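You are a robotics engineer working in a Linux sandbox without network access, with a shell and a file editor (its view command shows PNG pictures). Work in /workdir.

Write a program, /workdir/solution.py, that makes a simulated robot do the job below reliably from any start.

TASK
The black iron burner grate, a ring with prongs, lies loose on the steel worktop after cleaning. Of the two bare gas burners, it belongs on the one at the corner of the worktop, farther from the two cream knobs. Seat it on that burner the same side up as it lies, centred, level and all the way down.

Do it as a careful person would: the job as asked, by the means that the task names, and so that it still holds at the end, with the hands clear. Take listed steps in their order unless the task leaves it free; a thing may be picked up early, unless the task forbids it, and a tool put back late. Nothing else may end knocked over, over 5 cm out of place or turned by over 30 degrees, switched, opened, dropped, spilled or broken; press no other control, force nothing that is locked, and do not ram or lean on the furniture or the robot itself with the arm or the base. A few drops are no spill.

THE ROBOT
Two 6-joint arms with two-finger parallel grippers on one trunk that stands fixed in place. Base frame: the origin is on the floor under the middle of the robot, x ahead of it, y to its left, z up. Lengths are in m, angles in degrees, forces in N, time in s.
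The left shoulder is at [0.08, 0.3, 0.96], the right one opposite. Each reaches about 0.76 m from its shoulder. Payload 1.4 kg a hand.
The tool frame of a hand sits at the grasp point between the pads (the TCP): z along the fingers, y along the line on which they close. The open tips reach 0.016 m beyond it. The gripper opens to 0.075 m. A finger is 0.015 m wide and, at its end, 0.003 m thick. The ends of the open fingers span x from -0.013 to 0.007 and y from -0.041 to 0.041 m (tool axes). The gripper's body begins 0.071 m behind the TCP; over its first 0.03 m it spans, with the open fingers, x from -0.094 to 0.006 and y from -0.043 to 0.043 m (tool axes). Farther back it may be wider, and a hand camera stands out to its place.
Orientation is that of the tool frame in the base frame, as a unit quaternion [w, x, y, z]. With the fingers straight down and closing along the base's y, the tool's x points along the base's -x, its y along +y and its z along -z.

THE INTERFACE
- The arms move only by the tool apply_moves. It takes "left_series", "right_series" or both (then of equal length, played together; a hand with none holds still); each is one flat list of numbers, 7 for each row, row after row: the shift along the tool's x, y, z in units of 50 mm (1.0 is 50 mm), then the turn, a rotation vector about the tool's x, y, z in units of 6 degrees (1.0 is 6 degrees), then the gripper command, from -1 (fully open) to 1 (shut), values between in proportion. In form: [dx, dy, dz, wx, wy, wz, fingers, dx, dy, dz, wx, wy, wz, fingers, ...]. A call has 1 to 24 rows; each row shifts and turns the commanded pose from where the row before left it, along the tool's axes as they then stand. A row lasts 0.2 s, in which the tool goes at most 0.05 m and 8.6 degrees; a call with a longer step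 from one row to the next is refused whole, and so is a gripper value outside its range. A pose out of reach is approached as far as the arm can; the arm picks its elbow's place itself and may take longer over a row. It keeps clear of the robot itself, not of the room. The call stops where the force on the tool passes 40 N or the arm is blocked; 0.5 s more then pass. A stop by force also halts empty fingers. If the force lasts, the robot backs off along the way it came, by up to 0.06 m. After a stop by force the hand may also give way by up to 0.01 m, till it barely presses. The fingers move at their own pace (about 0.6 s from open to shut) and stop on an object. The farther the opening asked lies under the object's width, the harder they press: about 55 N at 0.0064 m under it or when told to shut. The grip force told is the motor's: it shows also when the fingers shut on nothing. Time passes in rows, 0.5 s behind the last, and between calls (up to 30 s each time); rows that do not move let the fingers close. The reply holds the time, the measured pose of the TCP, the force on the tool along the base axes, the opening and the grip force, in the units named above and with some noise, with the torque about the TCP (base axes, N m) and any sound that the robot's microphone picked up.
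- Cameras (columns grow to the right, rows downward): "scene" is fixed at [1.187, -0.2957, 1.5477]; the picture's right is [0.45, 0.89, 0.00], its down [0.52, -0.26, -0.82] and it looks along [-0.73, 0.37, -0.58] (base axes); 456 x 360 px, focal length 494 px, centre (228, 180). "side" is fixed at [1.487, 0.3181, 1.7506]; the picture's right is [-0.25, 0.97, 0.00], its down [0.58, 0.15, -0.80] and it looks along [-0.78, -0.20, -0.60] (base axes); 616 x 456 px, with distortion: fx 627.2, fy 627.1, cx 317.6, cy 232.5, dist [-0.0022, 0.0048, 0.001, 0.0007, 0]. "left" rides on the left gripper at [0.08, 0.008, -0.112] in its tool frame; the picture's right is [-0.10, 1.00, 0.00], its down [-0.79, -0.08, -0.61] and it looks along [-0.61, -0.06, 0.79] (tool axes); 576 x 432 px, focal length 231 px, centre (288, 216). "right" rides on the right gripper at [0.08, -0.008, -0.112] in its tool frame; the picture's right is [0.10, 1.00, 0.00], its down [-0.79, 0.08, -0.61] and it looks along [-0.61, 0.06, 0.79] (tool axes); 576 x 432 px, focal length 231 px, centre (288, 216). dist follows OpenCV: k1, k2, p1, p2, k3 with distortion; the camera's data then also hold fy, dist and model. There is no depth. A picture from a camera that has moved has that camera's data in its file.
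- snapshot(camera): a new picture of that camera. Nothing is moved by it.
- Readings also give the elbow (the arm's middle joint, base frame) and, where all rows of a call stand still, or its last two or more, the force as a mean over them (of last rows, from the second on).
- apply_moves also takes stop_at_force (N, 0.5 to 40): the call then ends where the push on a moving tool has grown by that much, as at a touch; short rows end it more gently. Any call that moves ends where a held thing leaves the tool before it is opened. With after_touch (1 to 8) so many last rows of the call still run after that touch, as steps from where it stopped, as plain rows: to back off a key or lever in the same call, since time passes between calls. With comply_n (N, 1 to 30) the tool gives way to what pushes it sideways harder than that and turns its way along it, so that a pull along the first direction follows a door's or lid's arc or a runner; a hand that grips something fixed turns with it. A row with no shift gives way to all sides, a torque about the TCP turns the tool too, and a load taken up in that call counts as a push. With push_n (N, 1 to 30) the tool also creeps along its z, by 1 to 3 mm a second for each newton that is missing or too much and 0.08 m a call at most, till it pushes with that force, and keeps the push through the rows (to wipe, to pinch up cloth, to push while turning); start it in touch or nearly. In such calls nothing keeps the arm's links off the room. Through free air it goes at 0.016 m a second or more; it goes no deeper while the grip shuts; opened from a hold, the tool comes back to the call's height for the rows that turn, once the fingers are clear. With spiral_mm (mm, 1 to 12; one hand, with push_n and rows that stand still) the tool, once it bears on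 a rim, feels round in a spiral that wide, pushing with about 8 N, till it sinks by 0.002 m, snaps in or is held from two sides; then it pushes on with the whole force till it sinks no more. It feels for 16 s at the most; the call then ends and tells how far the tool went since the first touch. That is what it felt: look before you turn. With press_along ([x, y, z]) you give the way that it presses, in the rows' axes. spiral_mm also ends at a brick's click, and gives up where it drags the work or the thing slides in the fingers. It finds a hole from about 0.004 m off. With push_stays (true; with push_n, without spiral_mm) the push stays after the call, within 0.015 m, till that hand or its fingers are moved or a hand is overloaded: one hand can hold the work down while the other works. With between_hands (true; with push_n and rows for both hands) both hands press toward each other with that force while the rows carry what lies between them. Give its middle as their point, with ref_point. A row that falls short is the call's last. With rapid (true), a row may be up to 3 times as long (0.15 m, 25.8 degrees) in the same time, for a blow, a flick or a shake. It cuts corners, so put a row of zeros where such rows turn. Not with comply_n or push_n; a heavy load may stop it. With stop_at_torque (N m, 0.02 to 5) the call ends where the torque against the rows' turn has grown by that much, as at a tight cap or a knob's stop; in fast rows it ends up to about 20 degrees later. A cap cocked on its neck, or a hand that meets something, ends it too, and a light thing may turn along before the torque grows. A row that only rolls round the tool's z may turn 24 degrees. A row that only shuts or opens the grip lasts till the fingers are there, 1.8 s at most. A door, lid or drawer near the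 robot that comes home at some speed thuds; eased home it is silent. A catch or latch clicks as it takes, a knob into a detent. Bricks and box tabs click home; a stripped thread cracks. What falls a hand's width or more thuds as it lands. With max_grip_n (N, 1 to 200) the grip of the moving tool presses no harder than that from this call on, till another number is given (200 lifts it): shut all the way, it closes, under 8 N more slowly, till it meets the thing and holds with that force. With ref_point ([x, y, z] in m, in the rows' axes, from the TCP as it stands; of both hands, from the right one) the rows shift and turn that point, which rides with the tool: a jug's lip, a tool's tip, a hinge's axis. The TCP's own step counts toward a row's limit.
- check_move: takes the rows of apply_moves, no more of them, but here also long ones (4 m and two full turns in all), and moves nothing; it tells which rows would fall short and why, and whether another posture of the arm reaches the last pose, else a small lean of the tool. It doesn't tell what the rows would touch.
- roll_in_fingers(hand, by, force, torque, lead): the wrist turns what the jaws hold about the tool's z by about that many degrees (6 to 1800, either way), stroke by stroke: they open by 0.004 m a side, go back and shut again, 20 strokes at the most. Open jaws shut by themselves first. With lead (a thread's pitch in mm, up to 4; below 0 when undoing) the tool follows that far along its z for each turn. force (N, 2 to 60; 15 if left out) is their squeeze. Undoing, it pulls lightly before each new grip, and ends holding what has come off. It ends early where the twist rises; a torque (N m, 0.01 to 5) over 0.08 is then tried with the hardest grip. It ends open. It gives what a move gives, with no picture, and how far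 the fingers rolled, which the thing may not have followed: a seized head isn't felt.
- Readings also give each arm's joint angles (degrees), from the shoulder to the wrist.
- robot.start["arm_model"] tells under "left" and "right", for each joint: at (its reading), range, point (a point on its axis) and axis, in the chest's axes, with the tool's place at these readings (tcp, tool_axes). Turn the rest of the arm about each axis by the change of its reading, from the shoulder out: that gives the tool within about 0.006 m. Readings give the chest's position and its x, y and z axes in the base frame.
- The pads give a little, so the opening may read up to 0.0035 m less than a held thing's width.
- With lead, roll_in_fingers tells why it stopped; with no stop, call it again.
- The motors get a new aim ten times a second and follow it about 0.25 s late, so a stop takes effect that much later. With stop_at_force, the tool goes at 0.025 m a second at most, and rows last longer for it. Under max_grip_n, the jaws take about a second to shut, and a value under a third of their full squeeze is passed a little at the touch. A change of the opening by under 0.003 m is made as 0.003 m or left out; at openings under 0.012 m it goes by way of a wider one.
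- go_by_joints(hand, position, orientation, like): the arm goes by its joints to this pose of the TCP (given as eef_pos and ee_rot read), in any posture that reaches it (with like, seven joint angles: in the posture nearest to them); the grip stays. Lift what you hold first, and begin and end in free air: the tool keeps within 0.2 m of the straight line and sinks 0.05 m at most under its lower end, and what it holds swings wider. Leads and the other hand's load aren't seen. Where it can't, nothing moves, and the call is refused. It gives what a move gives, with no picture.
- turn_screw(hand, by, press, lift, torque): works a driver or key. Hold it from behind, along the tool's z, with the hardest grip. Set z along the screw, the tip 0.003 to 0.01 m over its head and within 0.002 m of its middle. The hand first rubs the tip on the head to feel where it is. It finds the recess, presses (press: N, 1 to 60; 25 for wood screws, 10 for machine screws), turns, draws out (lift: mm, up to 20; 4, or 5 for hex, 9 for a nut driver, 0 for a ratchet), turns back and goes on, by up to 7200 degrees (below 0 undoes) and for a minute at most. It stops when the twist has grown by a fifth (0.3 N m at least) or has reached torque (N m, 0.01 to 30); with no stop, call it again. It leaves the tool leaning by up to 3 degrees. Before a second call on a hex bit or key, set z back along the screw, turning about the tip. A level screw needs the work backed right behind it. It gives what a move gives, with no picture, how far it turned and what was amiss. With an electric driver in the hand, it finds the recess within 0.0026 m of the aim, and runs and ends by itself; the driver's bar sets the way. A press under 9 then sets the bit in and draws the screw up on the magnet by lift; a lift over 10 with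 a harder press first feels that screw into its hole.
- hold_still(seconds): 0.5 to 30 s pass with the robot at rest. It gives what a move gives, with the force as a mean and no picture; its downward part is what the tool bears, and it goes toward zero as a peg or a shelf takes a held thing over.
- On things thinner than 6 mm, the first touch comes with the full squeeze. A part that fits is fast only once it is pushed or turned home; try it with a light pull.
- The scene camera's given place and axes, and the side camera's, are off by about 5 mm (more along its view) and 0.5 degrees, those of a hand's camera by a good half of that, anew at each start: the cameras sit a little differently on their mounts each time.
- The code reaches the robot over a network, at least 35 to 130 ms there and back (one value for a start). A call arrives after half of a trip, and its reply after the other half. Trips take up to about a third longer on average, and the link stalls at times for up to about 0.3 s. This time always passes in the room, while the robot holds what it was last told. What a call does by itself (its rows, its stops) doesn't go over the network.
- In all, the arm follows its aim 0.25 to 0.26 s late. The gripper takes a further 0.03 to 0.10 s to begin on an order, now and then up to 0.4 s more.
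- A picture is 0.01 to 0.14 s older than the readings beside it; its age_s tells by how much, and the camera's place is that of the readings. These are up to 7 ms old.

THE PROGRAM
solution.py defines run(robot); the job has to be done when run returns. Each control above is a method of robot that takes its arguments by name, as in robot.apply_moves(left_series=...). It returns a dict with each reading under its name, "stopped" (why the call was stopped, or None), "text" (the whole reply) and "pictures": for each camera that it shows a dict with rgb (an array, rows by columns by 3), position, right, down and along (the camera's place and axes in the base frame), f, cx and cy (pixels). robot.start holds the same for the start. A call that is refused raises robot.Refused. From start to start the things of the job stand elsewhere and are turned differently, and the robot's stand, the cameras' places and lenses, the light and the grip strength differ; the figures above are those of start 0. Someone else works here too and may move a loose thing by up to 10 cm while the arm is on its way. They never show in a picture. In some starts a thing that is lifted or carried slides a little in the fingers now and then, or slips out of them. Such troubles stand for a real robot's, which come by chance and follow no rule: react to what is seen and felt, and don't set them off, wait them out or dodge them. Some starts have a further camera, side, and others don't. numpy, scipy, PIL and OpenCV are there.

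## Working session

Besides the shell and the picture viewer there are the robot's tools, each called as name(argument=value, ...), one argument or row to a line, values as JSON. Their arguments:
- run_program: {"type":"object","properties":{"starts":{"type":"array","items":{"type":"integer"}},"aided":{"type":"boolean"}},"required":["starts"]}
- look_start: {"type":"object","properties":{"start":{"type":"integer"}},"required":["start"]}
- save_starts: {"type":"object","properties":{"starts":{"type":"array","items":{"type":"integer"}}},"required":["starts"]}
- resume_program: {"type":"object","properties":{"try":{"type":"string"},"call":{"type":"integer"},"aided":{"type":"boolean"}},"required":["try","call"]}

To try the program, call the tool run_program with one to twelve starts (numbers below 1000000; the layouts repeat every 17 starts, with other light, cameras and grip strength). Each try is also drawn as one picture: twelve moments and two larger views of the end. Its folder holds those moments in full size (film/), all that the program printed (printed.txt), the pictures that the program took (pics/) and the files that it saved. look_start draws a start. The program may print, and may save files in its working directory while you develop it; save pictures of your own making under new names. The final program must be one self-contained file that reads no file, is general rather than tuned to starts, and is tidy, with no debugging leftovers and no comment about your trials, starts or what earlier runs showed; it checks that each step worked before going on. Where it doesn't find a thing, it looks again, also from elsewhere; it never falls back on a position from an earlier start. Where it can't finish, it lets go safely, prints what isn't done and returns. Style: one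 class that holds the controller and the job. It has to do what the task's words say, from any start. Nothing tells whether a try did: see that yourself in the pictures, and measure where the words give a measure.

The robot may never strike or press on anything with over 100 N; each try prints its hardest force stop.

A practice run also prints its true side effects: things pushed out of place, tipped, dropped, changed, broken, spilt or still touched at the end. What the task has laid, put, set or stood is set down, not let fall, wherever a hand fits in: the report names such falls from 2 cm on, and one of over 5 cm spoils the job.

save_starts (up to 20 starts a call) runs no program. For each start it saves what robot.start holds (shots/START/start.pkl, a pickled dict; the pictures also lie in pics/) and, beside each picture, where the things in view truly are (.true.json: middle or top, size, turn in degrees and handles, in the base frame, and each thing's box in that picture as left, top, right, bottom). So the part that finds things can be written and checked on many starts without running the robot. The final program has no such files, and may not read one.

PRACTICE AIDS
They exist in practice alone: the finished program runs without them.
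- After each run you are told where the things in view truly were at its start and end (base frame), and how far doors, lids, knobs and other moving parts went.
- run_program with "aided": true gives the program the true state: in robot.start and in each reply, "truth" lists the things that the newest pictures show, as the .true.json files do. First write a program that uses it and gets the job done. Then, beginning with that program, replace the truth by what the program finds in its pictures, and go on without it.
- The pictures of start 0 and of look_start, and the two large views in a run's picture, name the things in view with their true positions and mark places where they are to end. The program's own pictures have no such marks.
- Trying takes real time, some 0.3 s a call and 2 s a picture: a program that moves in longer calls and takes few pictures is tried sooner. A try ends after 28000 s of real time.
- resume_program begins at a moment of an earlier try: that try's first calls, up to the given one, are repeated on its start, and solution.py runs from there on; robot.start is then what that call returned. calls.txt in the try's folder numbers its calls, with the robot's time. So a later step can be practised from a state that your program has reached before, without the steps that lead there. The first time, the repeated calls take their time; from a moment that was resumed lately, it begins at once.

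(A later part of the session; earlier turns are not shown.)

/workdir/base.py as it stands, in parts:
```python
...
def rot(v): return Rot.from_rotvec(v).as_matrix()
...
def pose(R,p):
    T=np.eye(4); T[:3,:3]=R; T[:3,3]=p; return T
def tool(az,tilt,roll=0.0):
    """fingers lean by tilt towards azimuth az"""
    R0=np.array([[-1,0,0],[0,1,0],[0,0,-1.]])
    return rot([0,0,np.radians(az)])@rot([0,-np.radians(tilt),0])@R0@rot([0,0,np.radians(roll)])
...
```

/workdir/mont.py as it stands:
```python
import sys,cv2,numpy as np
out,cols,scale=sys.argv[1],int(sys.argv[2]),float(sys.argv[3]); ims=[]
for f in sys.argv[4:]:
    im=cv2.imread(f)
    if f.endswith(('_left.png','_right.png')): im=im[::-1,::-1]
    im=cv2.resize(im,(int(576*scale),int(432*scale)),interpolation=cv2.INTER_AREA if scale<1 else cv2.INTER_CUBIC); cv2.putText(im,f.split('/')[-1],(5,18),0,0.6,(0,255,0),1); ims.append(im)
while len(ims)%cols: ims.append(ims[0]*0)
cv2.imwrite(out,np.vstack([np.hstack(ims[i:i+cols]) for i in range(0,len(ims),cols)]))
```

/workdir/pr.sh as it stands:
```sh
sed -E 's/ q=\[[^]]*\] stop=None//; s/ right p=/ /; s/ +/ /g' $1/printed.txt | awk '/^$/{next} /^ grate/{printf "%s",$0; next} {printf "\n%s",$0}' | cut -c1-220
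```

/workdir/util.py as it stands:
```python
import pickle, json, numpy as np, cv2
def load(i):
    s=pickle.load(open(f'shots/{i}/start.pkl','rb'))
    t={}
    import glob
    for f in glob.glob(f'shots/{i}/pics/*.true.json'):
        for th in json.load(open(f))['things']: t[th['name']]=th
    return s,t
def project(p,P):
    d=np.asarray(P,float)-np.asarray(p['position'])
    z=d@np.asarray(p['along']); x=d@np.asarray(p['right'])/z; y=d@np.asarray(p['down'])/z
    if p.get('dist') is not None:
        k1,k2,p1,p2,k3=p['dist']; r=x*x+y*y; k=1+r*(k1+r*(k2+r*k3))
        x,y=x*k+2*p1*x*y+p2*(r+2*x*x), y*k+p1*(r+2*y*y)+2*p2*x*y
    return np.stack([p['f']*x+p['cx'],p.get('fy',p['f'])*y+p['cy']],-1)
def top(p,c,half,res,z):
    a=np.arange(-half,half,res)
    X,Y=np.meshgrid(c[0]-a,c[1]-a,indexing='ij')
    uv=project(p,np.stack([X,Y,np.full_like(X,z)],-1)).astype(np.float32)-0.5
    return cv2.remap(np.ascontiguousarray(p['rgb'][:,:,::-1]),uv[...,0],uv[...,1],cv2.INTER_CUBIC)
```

```bash
cd /workdir; bash pr.sh runs/004_start1 | grep -vE "^(pre|up|away|open|at)" | awk '/^lift/{n++; if(n%7%2==1 || n%7==0) print; next} {print}' | sed -E 's/ t=[0-9.]*//' ; ls runs/004_start1/pics | grep png | head -12 | tr '\n' ' '
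```

```text
===== end 0.0925 30
 see 0.74 [ 0.5922 -0.2084 0.9048] tcp in grate r,z 0.0957 0.0859 tilt 31.2
 see 0.68 [ 0.593 -0.208 0.9048] tcp in grate r,z 0.0932 0.0436 tilt 30.2
 see 0.62 [ 0.5939 -0.2078 0.9047] tcp in grate r,z 0.0931 0.0176 tilt 30.1
shut [ 0.5514 -0.2886 0.925 ] dp=[1.1 0.3 6.8] dr=[ 0.5 -1. -0.2] F=[-2.9, -0.3, 1.8] M=[0.26, -0.25, 0.05] w=0.0572 g=51.8 grate [0.595, -0.207, 0.922] 61.0 0 [0.91, 0.933]
 see 0.64 [ 0.5937 -0.2086 0.9049] tcp in grate r,z 0.091 0.0175 tilt 30.1
lift [ 0.5506 -0.2887 0.9263] dp=[ 0.3 0.2 -1.9] dr=[ 0.6 -0.4 -0.2] F=[-6.2, -1.0, -3.9] M=[0.09, -0.2, -0.07] w=0.0572 g=51.9 grate [0.594, -0.207, 0.922] 61.0 0 [0.91, 0.934]
lift [ 0.5402 -0.2919 0.9373] dp=[-19.3 -4.9 -32.2] dr=[-1.4 7. -0.1] F=[-11.1, -1.5, -10.2] M=[-0.36, 0.08, -0.04] w=0.0572 g=51.9 grate [0.583, -0.212, 0.927] 61.0 3 [0.908, 0.946]
lift [ 0.5511 -0.2899 0.9708] dp=[-24.7 -9.4 -43.8] dr=[-3.4 10.1 0.8] F=[-4.9, -0.9, -10.0] M=[-0.65, 0.29, 0.05] w=0.0572 g=52.5 grate [0.594, -0.21, 0.964] 61.0 2 [0.946, 0.981]
lift [ 0.5529 -0.2882 1.0004] dp=[-23. -9.7 -38.7] dr=[-3.6 9.1 0.6] F=[-8.2, -0.6, -11.3] M=[-0.65, 0.24, -0.02] w=0.0572 g=52.2 grate [0.596, -0.209, 0.996] 61.0 3 [0.977, 1.015]
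 see 0.76 [ 0.5967 -0.2086 0.9818] tcp in grate r,z 0.0911 0.0175 tilt 27.8
hold [ 0.5531 -0.2882 1.0008] dp=[-22.8 -9.7 -38.3] dr=[-3.6 9.1 0.6] F=[-5.4, -0.5, -9.9] M=[-0.57, 0.24, 0.01] w=0.0572 g=52.4 grate [0.597, -0.208, 0.996] 61.0 3 [0.977, 1.016]
 see 0.75 [ 0.5968 -0.2084 0.9822] tcp in grate r,z 0.0912 0.0176 tilt 27.7
down [ 0.5459 -0.2884 0.9256] dp=[-4.4 0.5 7.4] dr=[0.5 0.5 0.2] F=[3.7, 1.3, 6.3] M=[0.02, -0.01, -0.03] w=0.0572 g=52.2 grate [0.588, -0.206, 0.922] 61.0 0 [0.91, 0.934]
===== flat 0.086 42
 see 0.8 [ 0.5897 -0.2057 0.9068] tcp in grate r,z 0.0882 0.075 tilt 42.1
 see 0.78 [ 0.5906 -0.2069 0.906 ] tcp in grate r,z 0.0876 0.0412 tilt 41.7
 see 0.68 [ 0.5912 -0.207 0.9058] tcp in grate r,z 0.0856 0.0185 tilt 41.6
shut [ 0.5088 -0.2311 0.9241] dp=[-0.4 0.6 4. ] dr=[ 0. -0.3 0.1] F=[-2.7, 0.6, 0.3] M=[0.14, 0.07, 0.02] w=0.0057 g=51.8 grate [0.588, -0.206, 0.922] 61.0 0 [0.91, 0.934]
 see 0.76 [ 0.5908 -0.2073 0.9056] tcp in grate r,z 0.0856 0.0175 tilt 41.6
lift [ 0.5075 -0.2312 0.9259] dp=[-1.7 0.5 -4.2] dr=[0.1 0.2 0. ] F=[1.4, 1.1, -1.8] M=[0.12, -0.19, -0.03] w=0.0057 g=51.7 grate [0.587, -0.207, 0.922] 61.0 0 [0.909, 0.935]
lift [ 0.5007 -0.2322 0.9376] dp=[-15.3 -1.3 -32.7] dr=[-0.5 5.9 -0. ] F=[2.2, 0.7, -6.7] M=[0.03, -0.03, -0.03] w=0.0057 g=52.3 grate [0.58, -0.208, 0.928] 61.0 3 [0.907, 0.95]
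lift [ 0.5044 -0.2325 0.9663] dp=[-32.6 -5.6 -57.1] dr=[-1.9 12.4 -0.3] F=[3.7, 0.2, -6.8] M=[-0.12, 0.53, 0.08] w=0.0059 g=51.8 grate [0.581, -0.21, 0.946] 61.0 11 [0.903, 0.99]
lift [ 0.5115 -0.2314 0.9932] dp=[-27.6 -6.1 -61. ] dr=[-2.3 12.3 -0.4] F=[-0.7, -0.4, -9.6] M=[-0.16, 0.28, 0.0] w=0.0059 g=52.0 grate [0.586, -0.209, 0.964] 62.0 18 [0.899, 1.028]
 see 0.58 [ 0.5869 -0.2103 0.9565] tcp in grate r,z 0.0851 0.0155 tilt 55.9
hold [ 0.5119 -0.2313 0.9941] dp=[-27.2 -6. -60.1] dr=[-2.2 12.2 -0.3] F=[0.3, 0.3, -8.6] M=[-0.18, 0.33, 0.03] w=0.0057 g=52.0 grate [0.586, -0.209, 0.964] 63.0 18 [0.899, 1.029]
 see 0.62 [ 0.5873 -0.2105 0.9577] tcp in grate r,z 0.0849 0.0153 tilt 56.0
down [ 0.5064 -0.2313 0.9246] dp=[-2.8 0.4 4.5] dr=[ 0.2 0. -0.3] F=[-0.3, -1.2, 3.0] M=[0.2, 0.29, 0.09] w=0.0059 g=51.7 grate [0.586, -0.209, 0.922] 61.0 0 [0.91, 0.934]
===== flat 0.065 42
 see 0.8 [ 0.5879 -0.2091 0.9063] tcp in grate r,z 0.0723 0.0894 tilt 43.6
 see 0.7 [ 0.5883 -0.2082 0.9065] tcp in grate r,z 0.0658 0.0404 tilt 41.8
 see 0.65 [ 0.5892 -0.2077 0.906 ] tcp in grate r,z 0.0662 0.0181 tilt 41.4
shut [ 0.5264 -0.2259 0.9247] dp=[-0.3 -0.1 5.7] dr=[ 0.3 -0.4 -0.3] F=[0.5, 0.0, 2.7] M=[0.13, 0.19, 0.07] w=0.0057 g=52.0 grate [0.586, -0.209, 0.922] 61.0 0 [0.91, 0.934]
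 see 0.74 [ 0.5894 -0.2082 0.9059] tcp in grate r,z 0.0657 0.0182 tilt 41.8
lift [ 0.5262 -0.2262 0.9251] dp=[-0.5 -0.4 -3.9] dr=[ 0.3 -0.3 -0.3] F=[-5.8, -0.5, -4.5] M=[0.12, -0.32, -0.04] w=0.0057 g=51.6 grate [0.586, -0.209, 0.922] 61.0 0 [0.91, 0.934]
lift [ 0.516 -0.2276 0.9375] dp=[-18. -3.2 -33.8] dr=[-0.7 6.6 -0.2] F=[-2.5, -1.2, -8.7] M=[0.09, -0.05, 0.03] w=0.0057 g=52.3 grate [0.575, -0.211, 0.929] 61.0 3 [0.907, 0.951]
lift [ 0.5234 -0.2271 0.9648] dp=[-33.3 -7.6 -64.5] dr=[-2.4 13.3 -0.3] F=[-5.6, -1.6, -11.4] M=[-0.14, 0.34, -0.02] w=0.0059 g=51.8 grate [0.58, -0.212, 0.947] 61.0 11 [0.903, 0.992]
lift [ 0.5297 -0.225 0.9949] dp=[-27.8 -6.5 -67. ] dr=[-2.8 13.2 -0.5] F=[0.3, -1.1, -11.6] M=[-0.14, 0.26, 0.0] w=0.0059 g=52.4 grate [0.584, -0.211, 0.969] 62.0 19 [0.902, 1.037]
 see 0.44 [ 0.5872 -0.2104 0.9664] tcp in grate r,z 0.0643 0.0143 tilt 54.4
hold [ 0.5298 -0.2251 0.9957] dp=[-27.7 -6.6 -66.2] dr=[-2.8 13.1 -0.6] F=[0.9, 0.4, -8.6] M=[-0.14, 0.3, 0.01] w=0.0057 g=52.3 grate [0.584, -0.211, 0.969] 62.0 20 [0.898, 1.04]
 see 0.41 [ 0.5877 -0.2107 0.969 ] tcp in grate r,z 0.0637 0.0144 tilt 52.8
down [ 0.5247 -0.2265 0.9254] dp=[-2. -0.7 6.4] dr=[ 0.3 -0.2 -0.4] F=[-0.5, -0.9, 3.1] M=[0.17, 0.24, 0.02] w=0.0059 g=51.6 grate [0.584, -0.21, 0.922] 61.0 0 [0.91, 0.933]
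===== flat 0.12 42
 see 0.84 [ 0.5862 -0.2121 0.9059] tcp in grate r,z 0.1205 0.0878 tilt 43.2
 see 0.86 [ 0.5863 -0.2109 0.9052] tcp in grate r,z 0.1213 0.0431 tilt 42.1
 see 0.76 [ 0.5869 -0.2085 0.9051] tcp in grate r,z 0.1209 0.0187 tilt 42.0
shut [ 0.4711 -0.2439 0.9237] dp=[-0.8 1.5 3.7] dr=[0.5 0. 0.2] F=[-2.7, -1.1, 1.3] M=[0.19, -0.06, 0.13] w=0.0059 g=52.4 grate [0.584, -0.211, 0.922] 61.0 0 [0.91, 0.933]
 see 0.76 [ 0.5874 -0.2104 0.9048] tcp in grate r,z 0.1213 0.0173 tilt 41.5
lift [ 0.4698 -0.244 0.9255] dp=[-2.1 1.4 -4.5] dr=[0.5 0.5 0.2] F=[-3.9, -0.2, -4.3] M=[0.08, -0.18, 0.04] w=0.0059 g=51.9 grate [0.584, -0.211, 0.922] 61.0 0 [0.91, 0.935]
lift [ 0.4615 -0.2453 0.9409] dp=[-15.9 -0.6 -28.6] dr=[-0.6 5.8 0.1] F=[4.9, 0.6, -4.7] M=[0.03, 0.07, 0.04] w=0.0057 g=52.1 grate [0.575, -0.213, 0.93] 61.0 4 [0.907, 0.953]
lift [ 0.4657 -0.2449 0.9658] dp=[-32. -3.5 -49.2] dr=[-1.7 11.5 -0.2] F=[-4.7, -1.5, -8.0] M=[-0.04, 0.3, 0.07] w=0.0059 g=51.9 grate [0.577, -0.214, 0.943] 61.0 9 [0.904, 0.982]
lift [ 0.4754 -0.2443 0.9921] dp=[-25.9 -3.9 -51.9] dr=[-1.6 10.6 -0.5] F=[0.2, 0.2, -8.8] M=[-0.18, 0.32, 0.04] w=0.0059 g=51.8 grate [0.583, -0.213, 0.958] 62.0 15 [0.901, 1.014]
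 see 0.34 [ 0.5755 -0.2106 0.9524] tcp in grate r,z 0.1116 0.0167 tilt 53.6
hold [ 0.4756 -0.244 0.9926] dp=[-25.7 -3.6 -51.4] dr=[-1.6 10.6 -0.5] F=[1.2, 1.4, -8.1] M=[-0.16, 0.34, -0.04] w=0.0057 g=52.0 grate [0.584, -0.213, 0.958] 62.0 16 [0.901, 1.016]
 see 0.38 [ 0.5798 -0.1992 0.9535] tcp in grate r,z 0.1186 0.0181 tilt 52.0
down [ 0.4703 -0.2444 0.9241] dp=[-1.6 1. 4.1] dr=[ 0.5 -0.1 -0.2] F=[1.1, -0.1, 0.7] M=[0.14, 0.26, -0.01] w=0.0059 g=52.0 grate [0.584, -0.213, 0.922] 60.0 0 [0.91, 0.934]
000_left.png 000_right.png 000_scene.png 000_side.png 003_right.png 007_right.png 009_right.png 011_right.png 021_right.png 024_side.png 025_right.png 031_right.png 
```

```bash
cd /workdir; P=runs/004_start1/pics; python3 mont.py my/a.png 3 1 $P/003_right.png $P/007_right.png $P/011_right.png $P/021_right.png $P/024_side.png $(ls $P/*_side.png | sed -n 3p)
```

```text
(no output)
```

View /workdir/my/a.png

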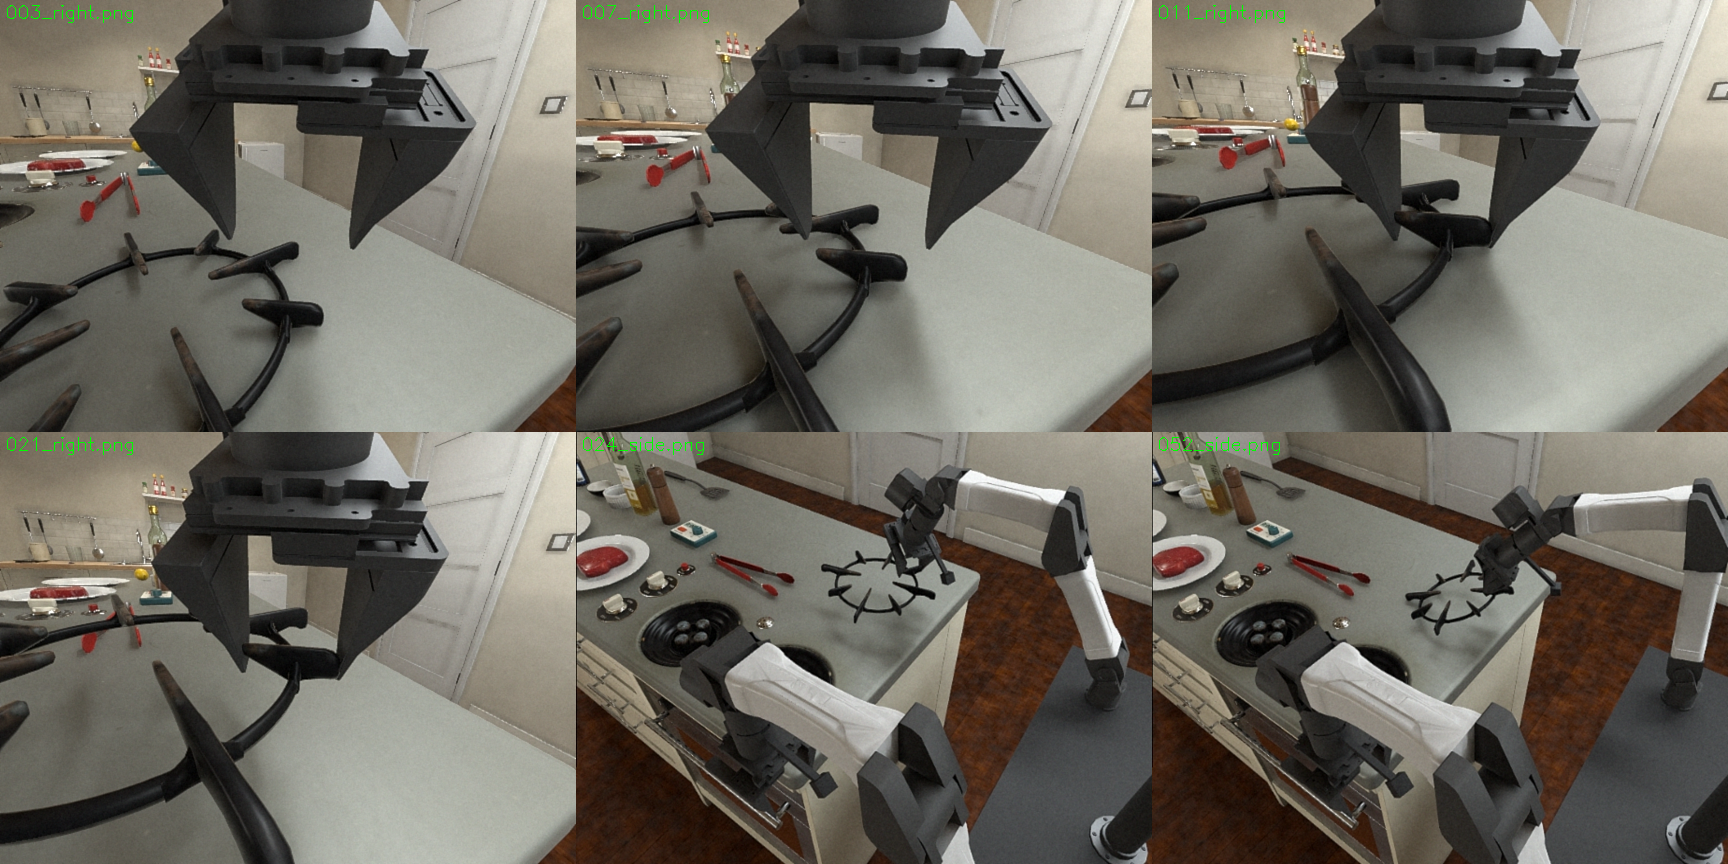

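```bash
cd /workdir; cat > kin2.py <<'E'
from base import *
L1,L2,L3,OFF=0.264,0.2522,0.074,0.02; WR=np.array([-0.044,0,-0.1663])
def ik(T,base):
    R=T[:3,:3]; W=T[:3,3]+R@WR-base; a=np.arctan2(W[1],W[0]); Rl=rot([0,0,-a])@R; z=Rl[:,2]
    pitch=np.arctan2(z[0],z[2])%(2*np.pi); side=-np.arcsin(z[1]); roll=np.arctan2(Rl[1,0],Rl[1,1])
    r=np.hypot(*W[:2])-OFF-L3*np.sin(pitch); h=W[2]-L3*np.cos(pitch); d=np.hypot(r,h)
    e=np.arccos(np.clip((d*d-L1*L1-L2*L2)/(2*L1*L2),-1,1)); s=np.arctan2(r,h)-np.arctan2(L2*np.sin(e),L1+L2*np.cos(e))
    return np.degrees([a,s,e,pitch-s-e,side,roll]),L1+L2-d
if __name__=='__main__':
    from util import load
    B={'left':np.array([.06,.3,.96]),'right':np.array([.06,-.3,.96])}
    s,t=load(0); w,x,y,z=s['left_ee_rot']; print(ik(pose(Rot.from_quat([x,y,z,w]).as_matrix(),s['left_eef_pos']),B['left']))
    def best(h,c,yaw,tilt,lift=0.025):
        o=[]
        for k in range(4):
            for sd in(1,-1):
                b=yaw+90*k; q,m=ik(pose(tool(b+90*sd,tilt),[c[0]+.0925*np.cos(np.radians(b)),c[1]+.0925*np.sin(np.radians(b)),.928+lift]),B[h])
                if abs(q[5])<110 and q[3]<92: o.append(m)
        return int(1000*max(o)) if o else -999
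    for i in range(17):
        s,t=load(i); g=t['burner grate']; b=t["right burner's grate seat"]['top']
        print(i,g['centre'][:2],b[:2],'pickR',[best('right',g['centre'],g['yaw'],a) for a in(35,40,45)],'pickL',[best('left',g['centre'],g['yaw'],a) for a in(35,40,45)],'putL',[best('left',b,0,a) for a in(35,40,45)],[best('left',b,y,45) for y in(10,20,30)],'putR',best('right',b,0,45))
E
python3 kin2.py; python3 -c "
from util import *
ims=[]
for i,c in [(12,'side'),(1,'scene'),(19,'side'),(5,'scene'),(13,'scene'),(0,'scene')]:
    s,t=load(i); b=t[\"right burner's grate seat\"]['top']; im=top(s['pictures'][c],(b[0]+0.1,b[1]-0.1),0.4,0.0016,0.91)
    for k in range(9):
        p=int(k*62.5); im[p:p+1,::4]=(0,255,0); im[::4,p:p+1]=(0,255,0)
    ims.append(im)
cv2.imwrite('my/a.png',np.vstack([np.hstack(ims[:3]),np.hstack(ims[3:])]))"
```

```text
(array([-0.2531682 , 26.35824375, 78.76681549, 75.56221771, -0.45874117,
        0.31703341]), np.float64(0.11714981743224623))
0 [0.615, -0.113] [0.629, 0.207] pickR [20, 41, 62] pickL [-71, -51, -30] putL [19, 41, 62] [74, 81, 82] putR -89
1 [0.595, -0.207] [0.629, 0.107] pickR [75, 93, 111] pickL [-119, -98, -78] putL [10, 31, 52] [59, 60, 59] putR -29
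2 [0.6, -0.106] [0.629, 0.107] pickR [32, 53, 74] pickL [-43, -25, -7] putL [10, 31, 52] [59, 60, 59] putR -29
3 [0.572, -0.08] [0.629, 0.157] pickR [49, 70, 91] pickL [-8, 8, 26] putL [17, 38, 59] [69, 73, 71] putR -58
4 [0.558, -0.156] [0.629, 0.107] pickR [72, 93, 114] pickL [-43, -25, -8] putL [10, 31, 52] [59, 60, 59] putR -29
5 [0.678, -0.224] [0.679, 0.107] pickR [-23, -2, 18] pickL [-171, -152, -134] putL [-34, -13, 7] [15, 17, 16] putR -68
6 [0.628, -0.179] [0.629, 0.107] pickR [40, 59, 79] pickL [-121, -100, -79] putL [10, 31, 52] [59, 60, 59] putR -29
7 [0.582, -0.121] [0.629, 0.157] pickR [30, 51, 72] pickL [-43, -23, -3] putL [17, 38, 59] [69, 73, 71] putR -58
8 [0.562, -0.128] [0.629, 0.107] pickR [82, 102, 122] pickL [-33, -13, 6] putL [10, 31, 52] [59, 60, 59] putR -29
9 [0.596, -0.1] [0.629, 0.107] pickR [14, 36, 57] pickL [-38, -19, -1] putL [10, 31, 52] [59, 60, 59] putR -29
10 [0.576, -0.171] [0.629, 0.057] pickR [46, 67, 88] pickL [-66, -47, -28] putL [-1, 19, 39] [44, 42, 44] putR -4
11 [0.608, -0.162] [0.629, 0.057] pickR [35, 56, 77] pickL [-91, -71, -50] putL [-1, 19, 39] [44, 42, 44] putR -4
12 [0.572, -0.093] [0.629, 0.157] pickR [42, 63, 84] pickL [-28, -7, 13] putL [17, 38, 59] [69, 73, 71] putR -58
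13 [0.595, -0.159] [0.629, 0.057] pickR [66, 83, 101] pickL [-97, -76, -55] putL [-1, 19, 39] [44, 42, 44] putR -4
14 [0.675, -0.17] [0.679, 0.157] pickR [-16, 4, 25] pickL [-144, -124, -104] putL [-27, -6, 14] [24, 29, 27] putR -95
15 [0.686, -0.162] [0.679, 0.157] pickR [-12, 5, 24] pickL [-165, -144, -123] putL [-27, -6, 14] [24, 29, 27] putR -95
16 [0.598, -0.068] [0.629, 0.157] pickR [28, 49, 70] pickL [-49, -27, -6] putL [17, 38, 59] [69, 73, 71] putR -58
```

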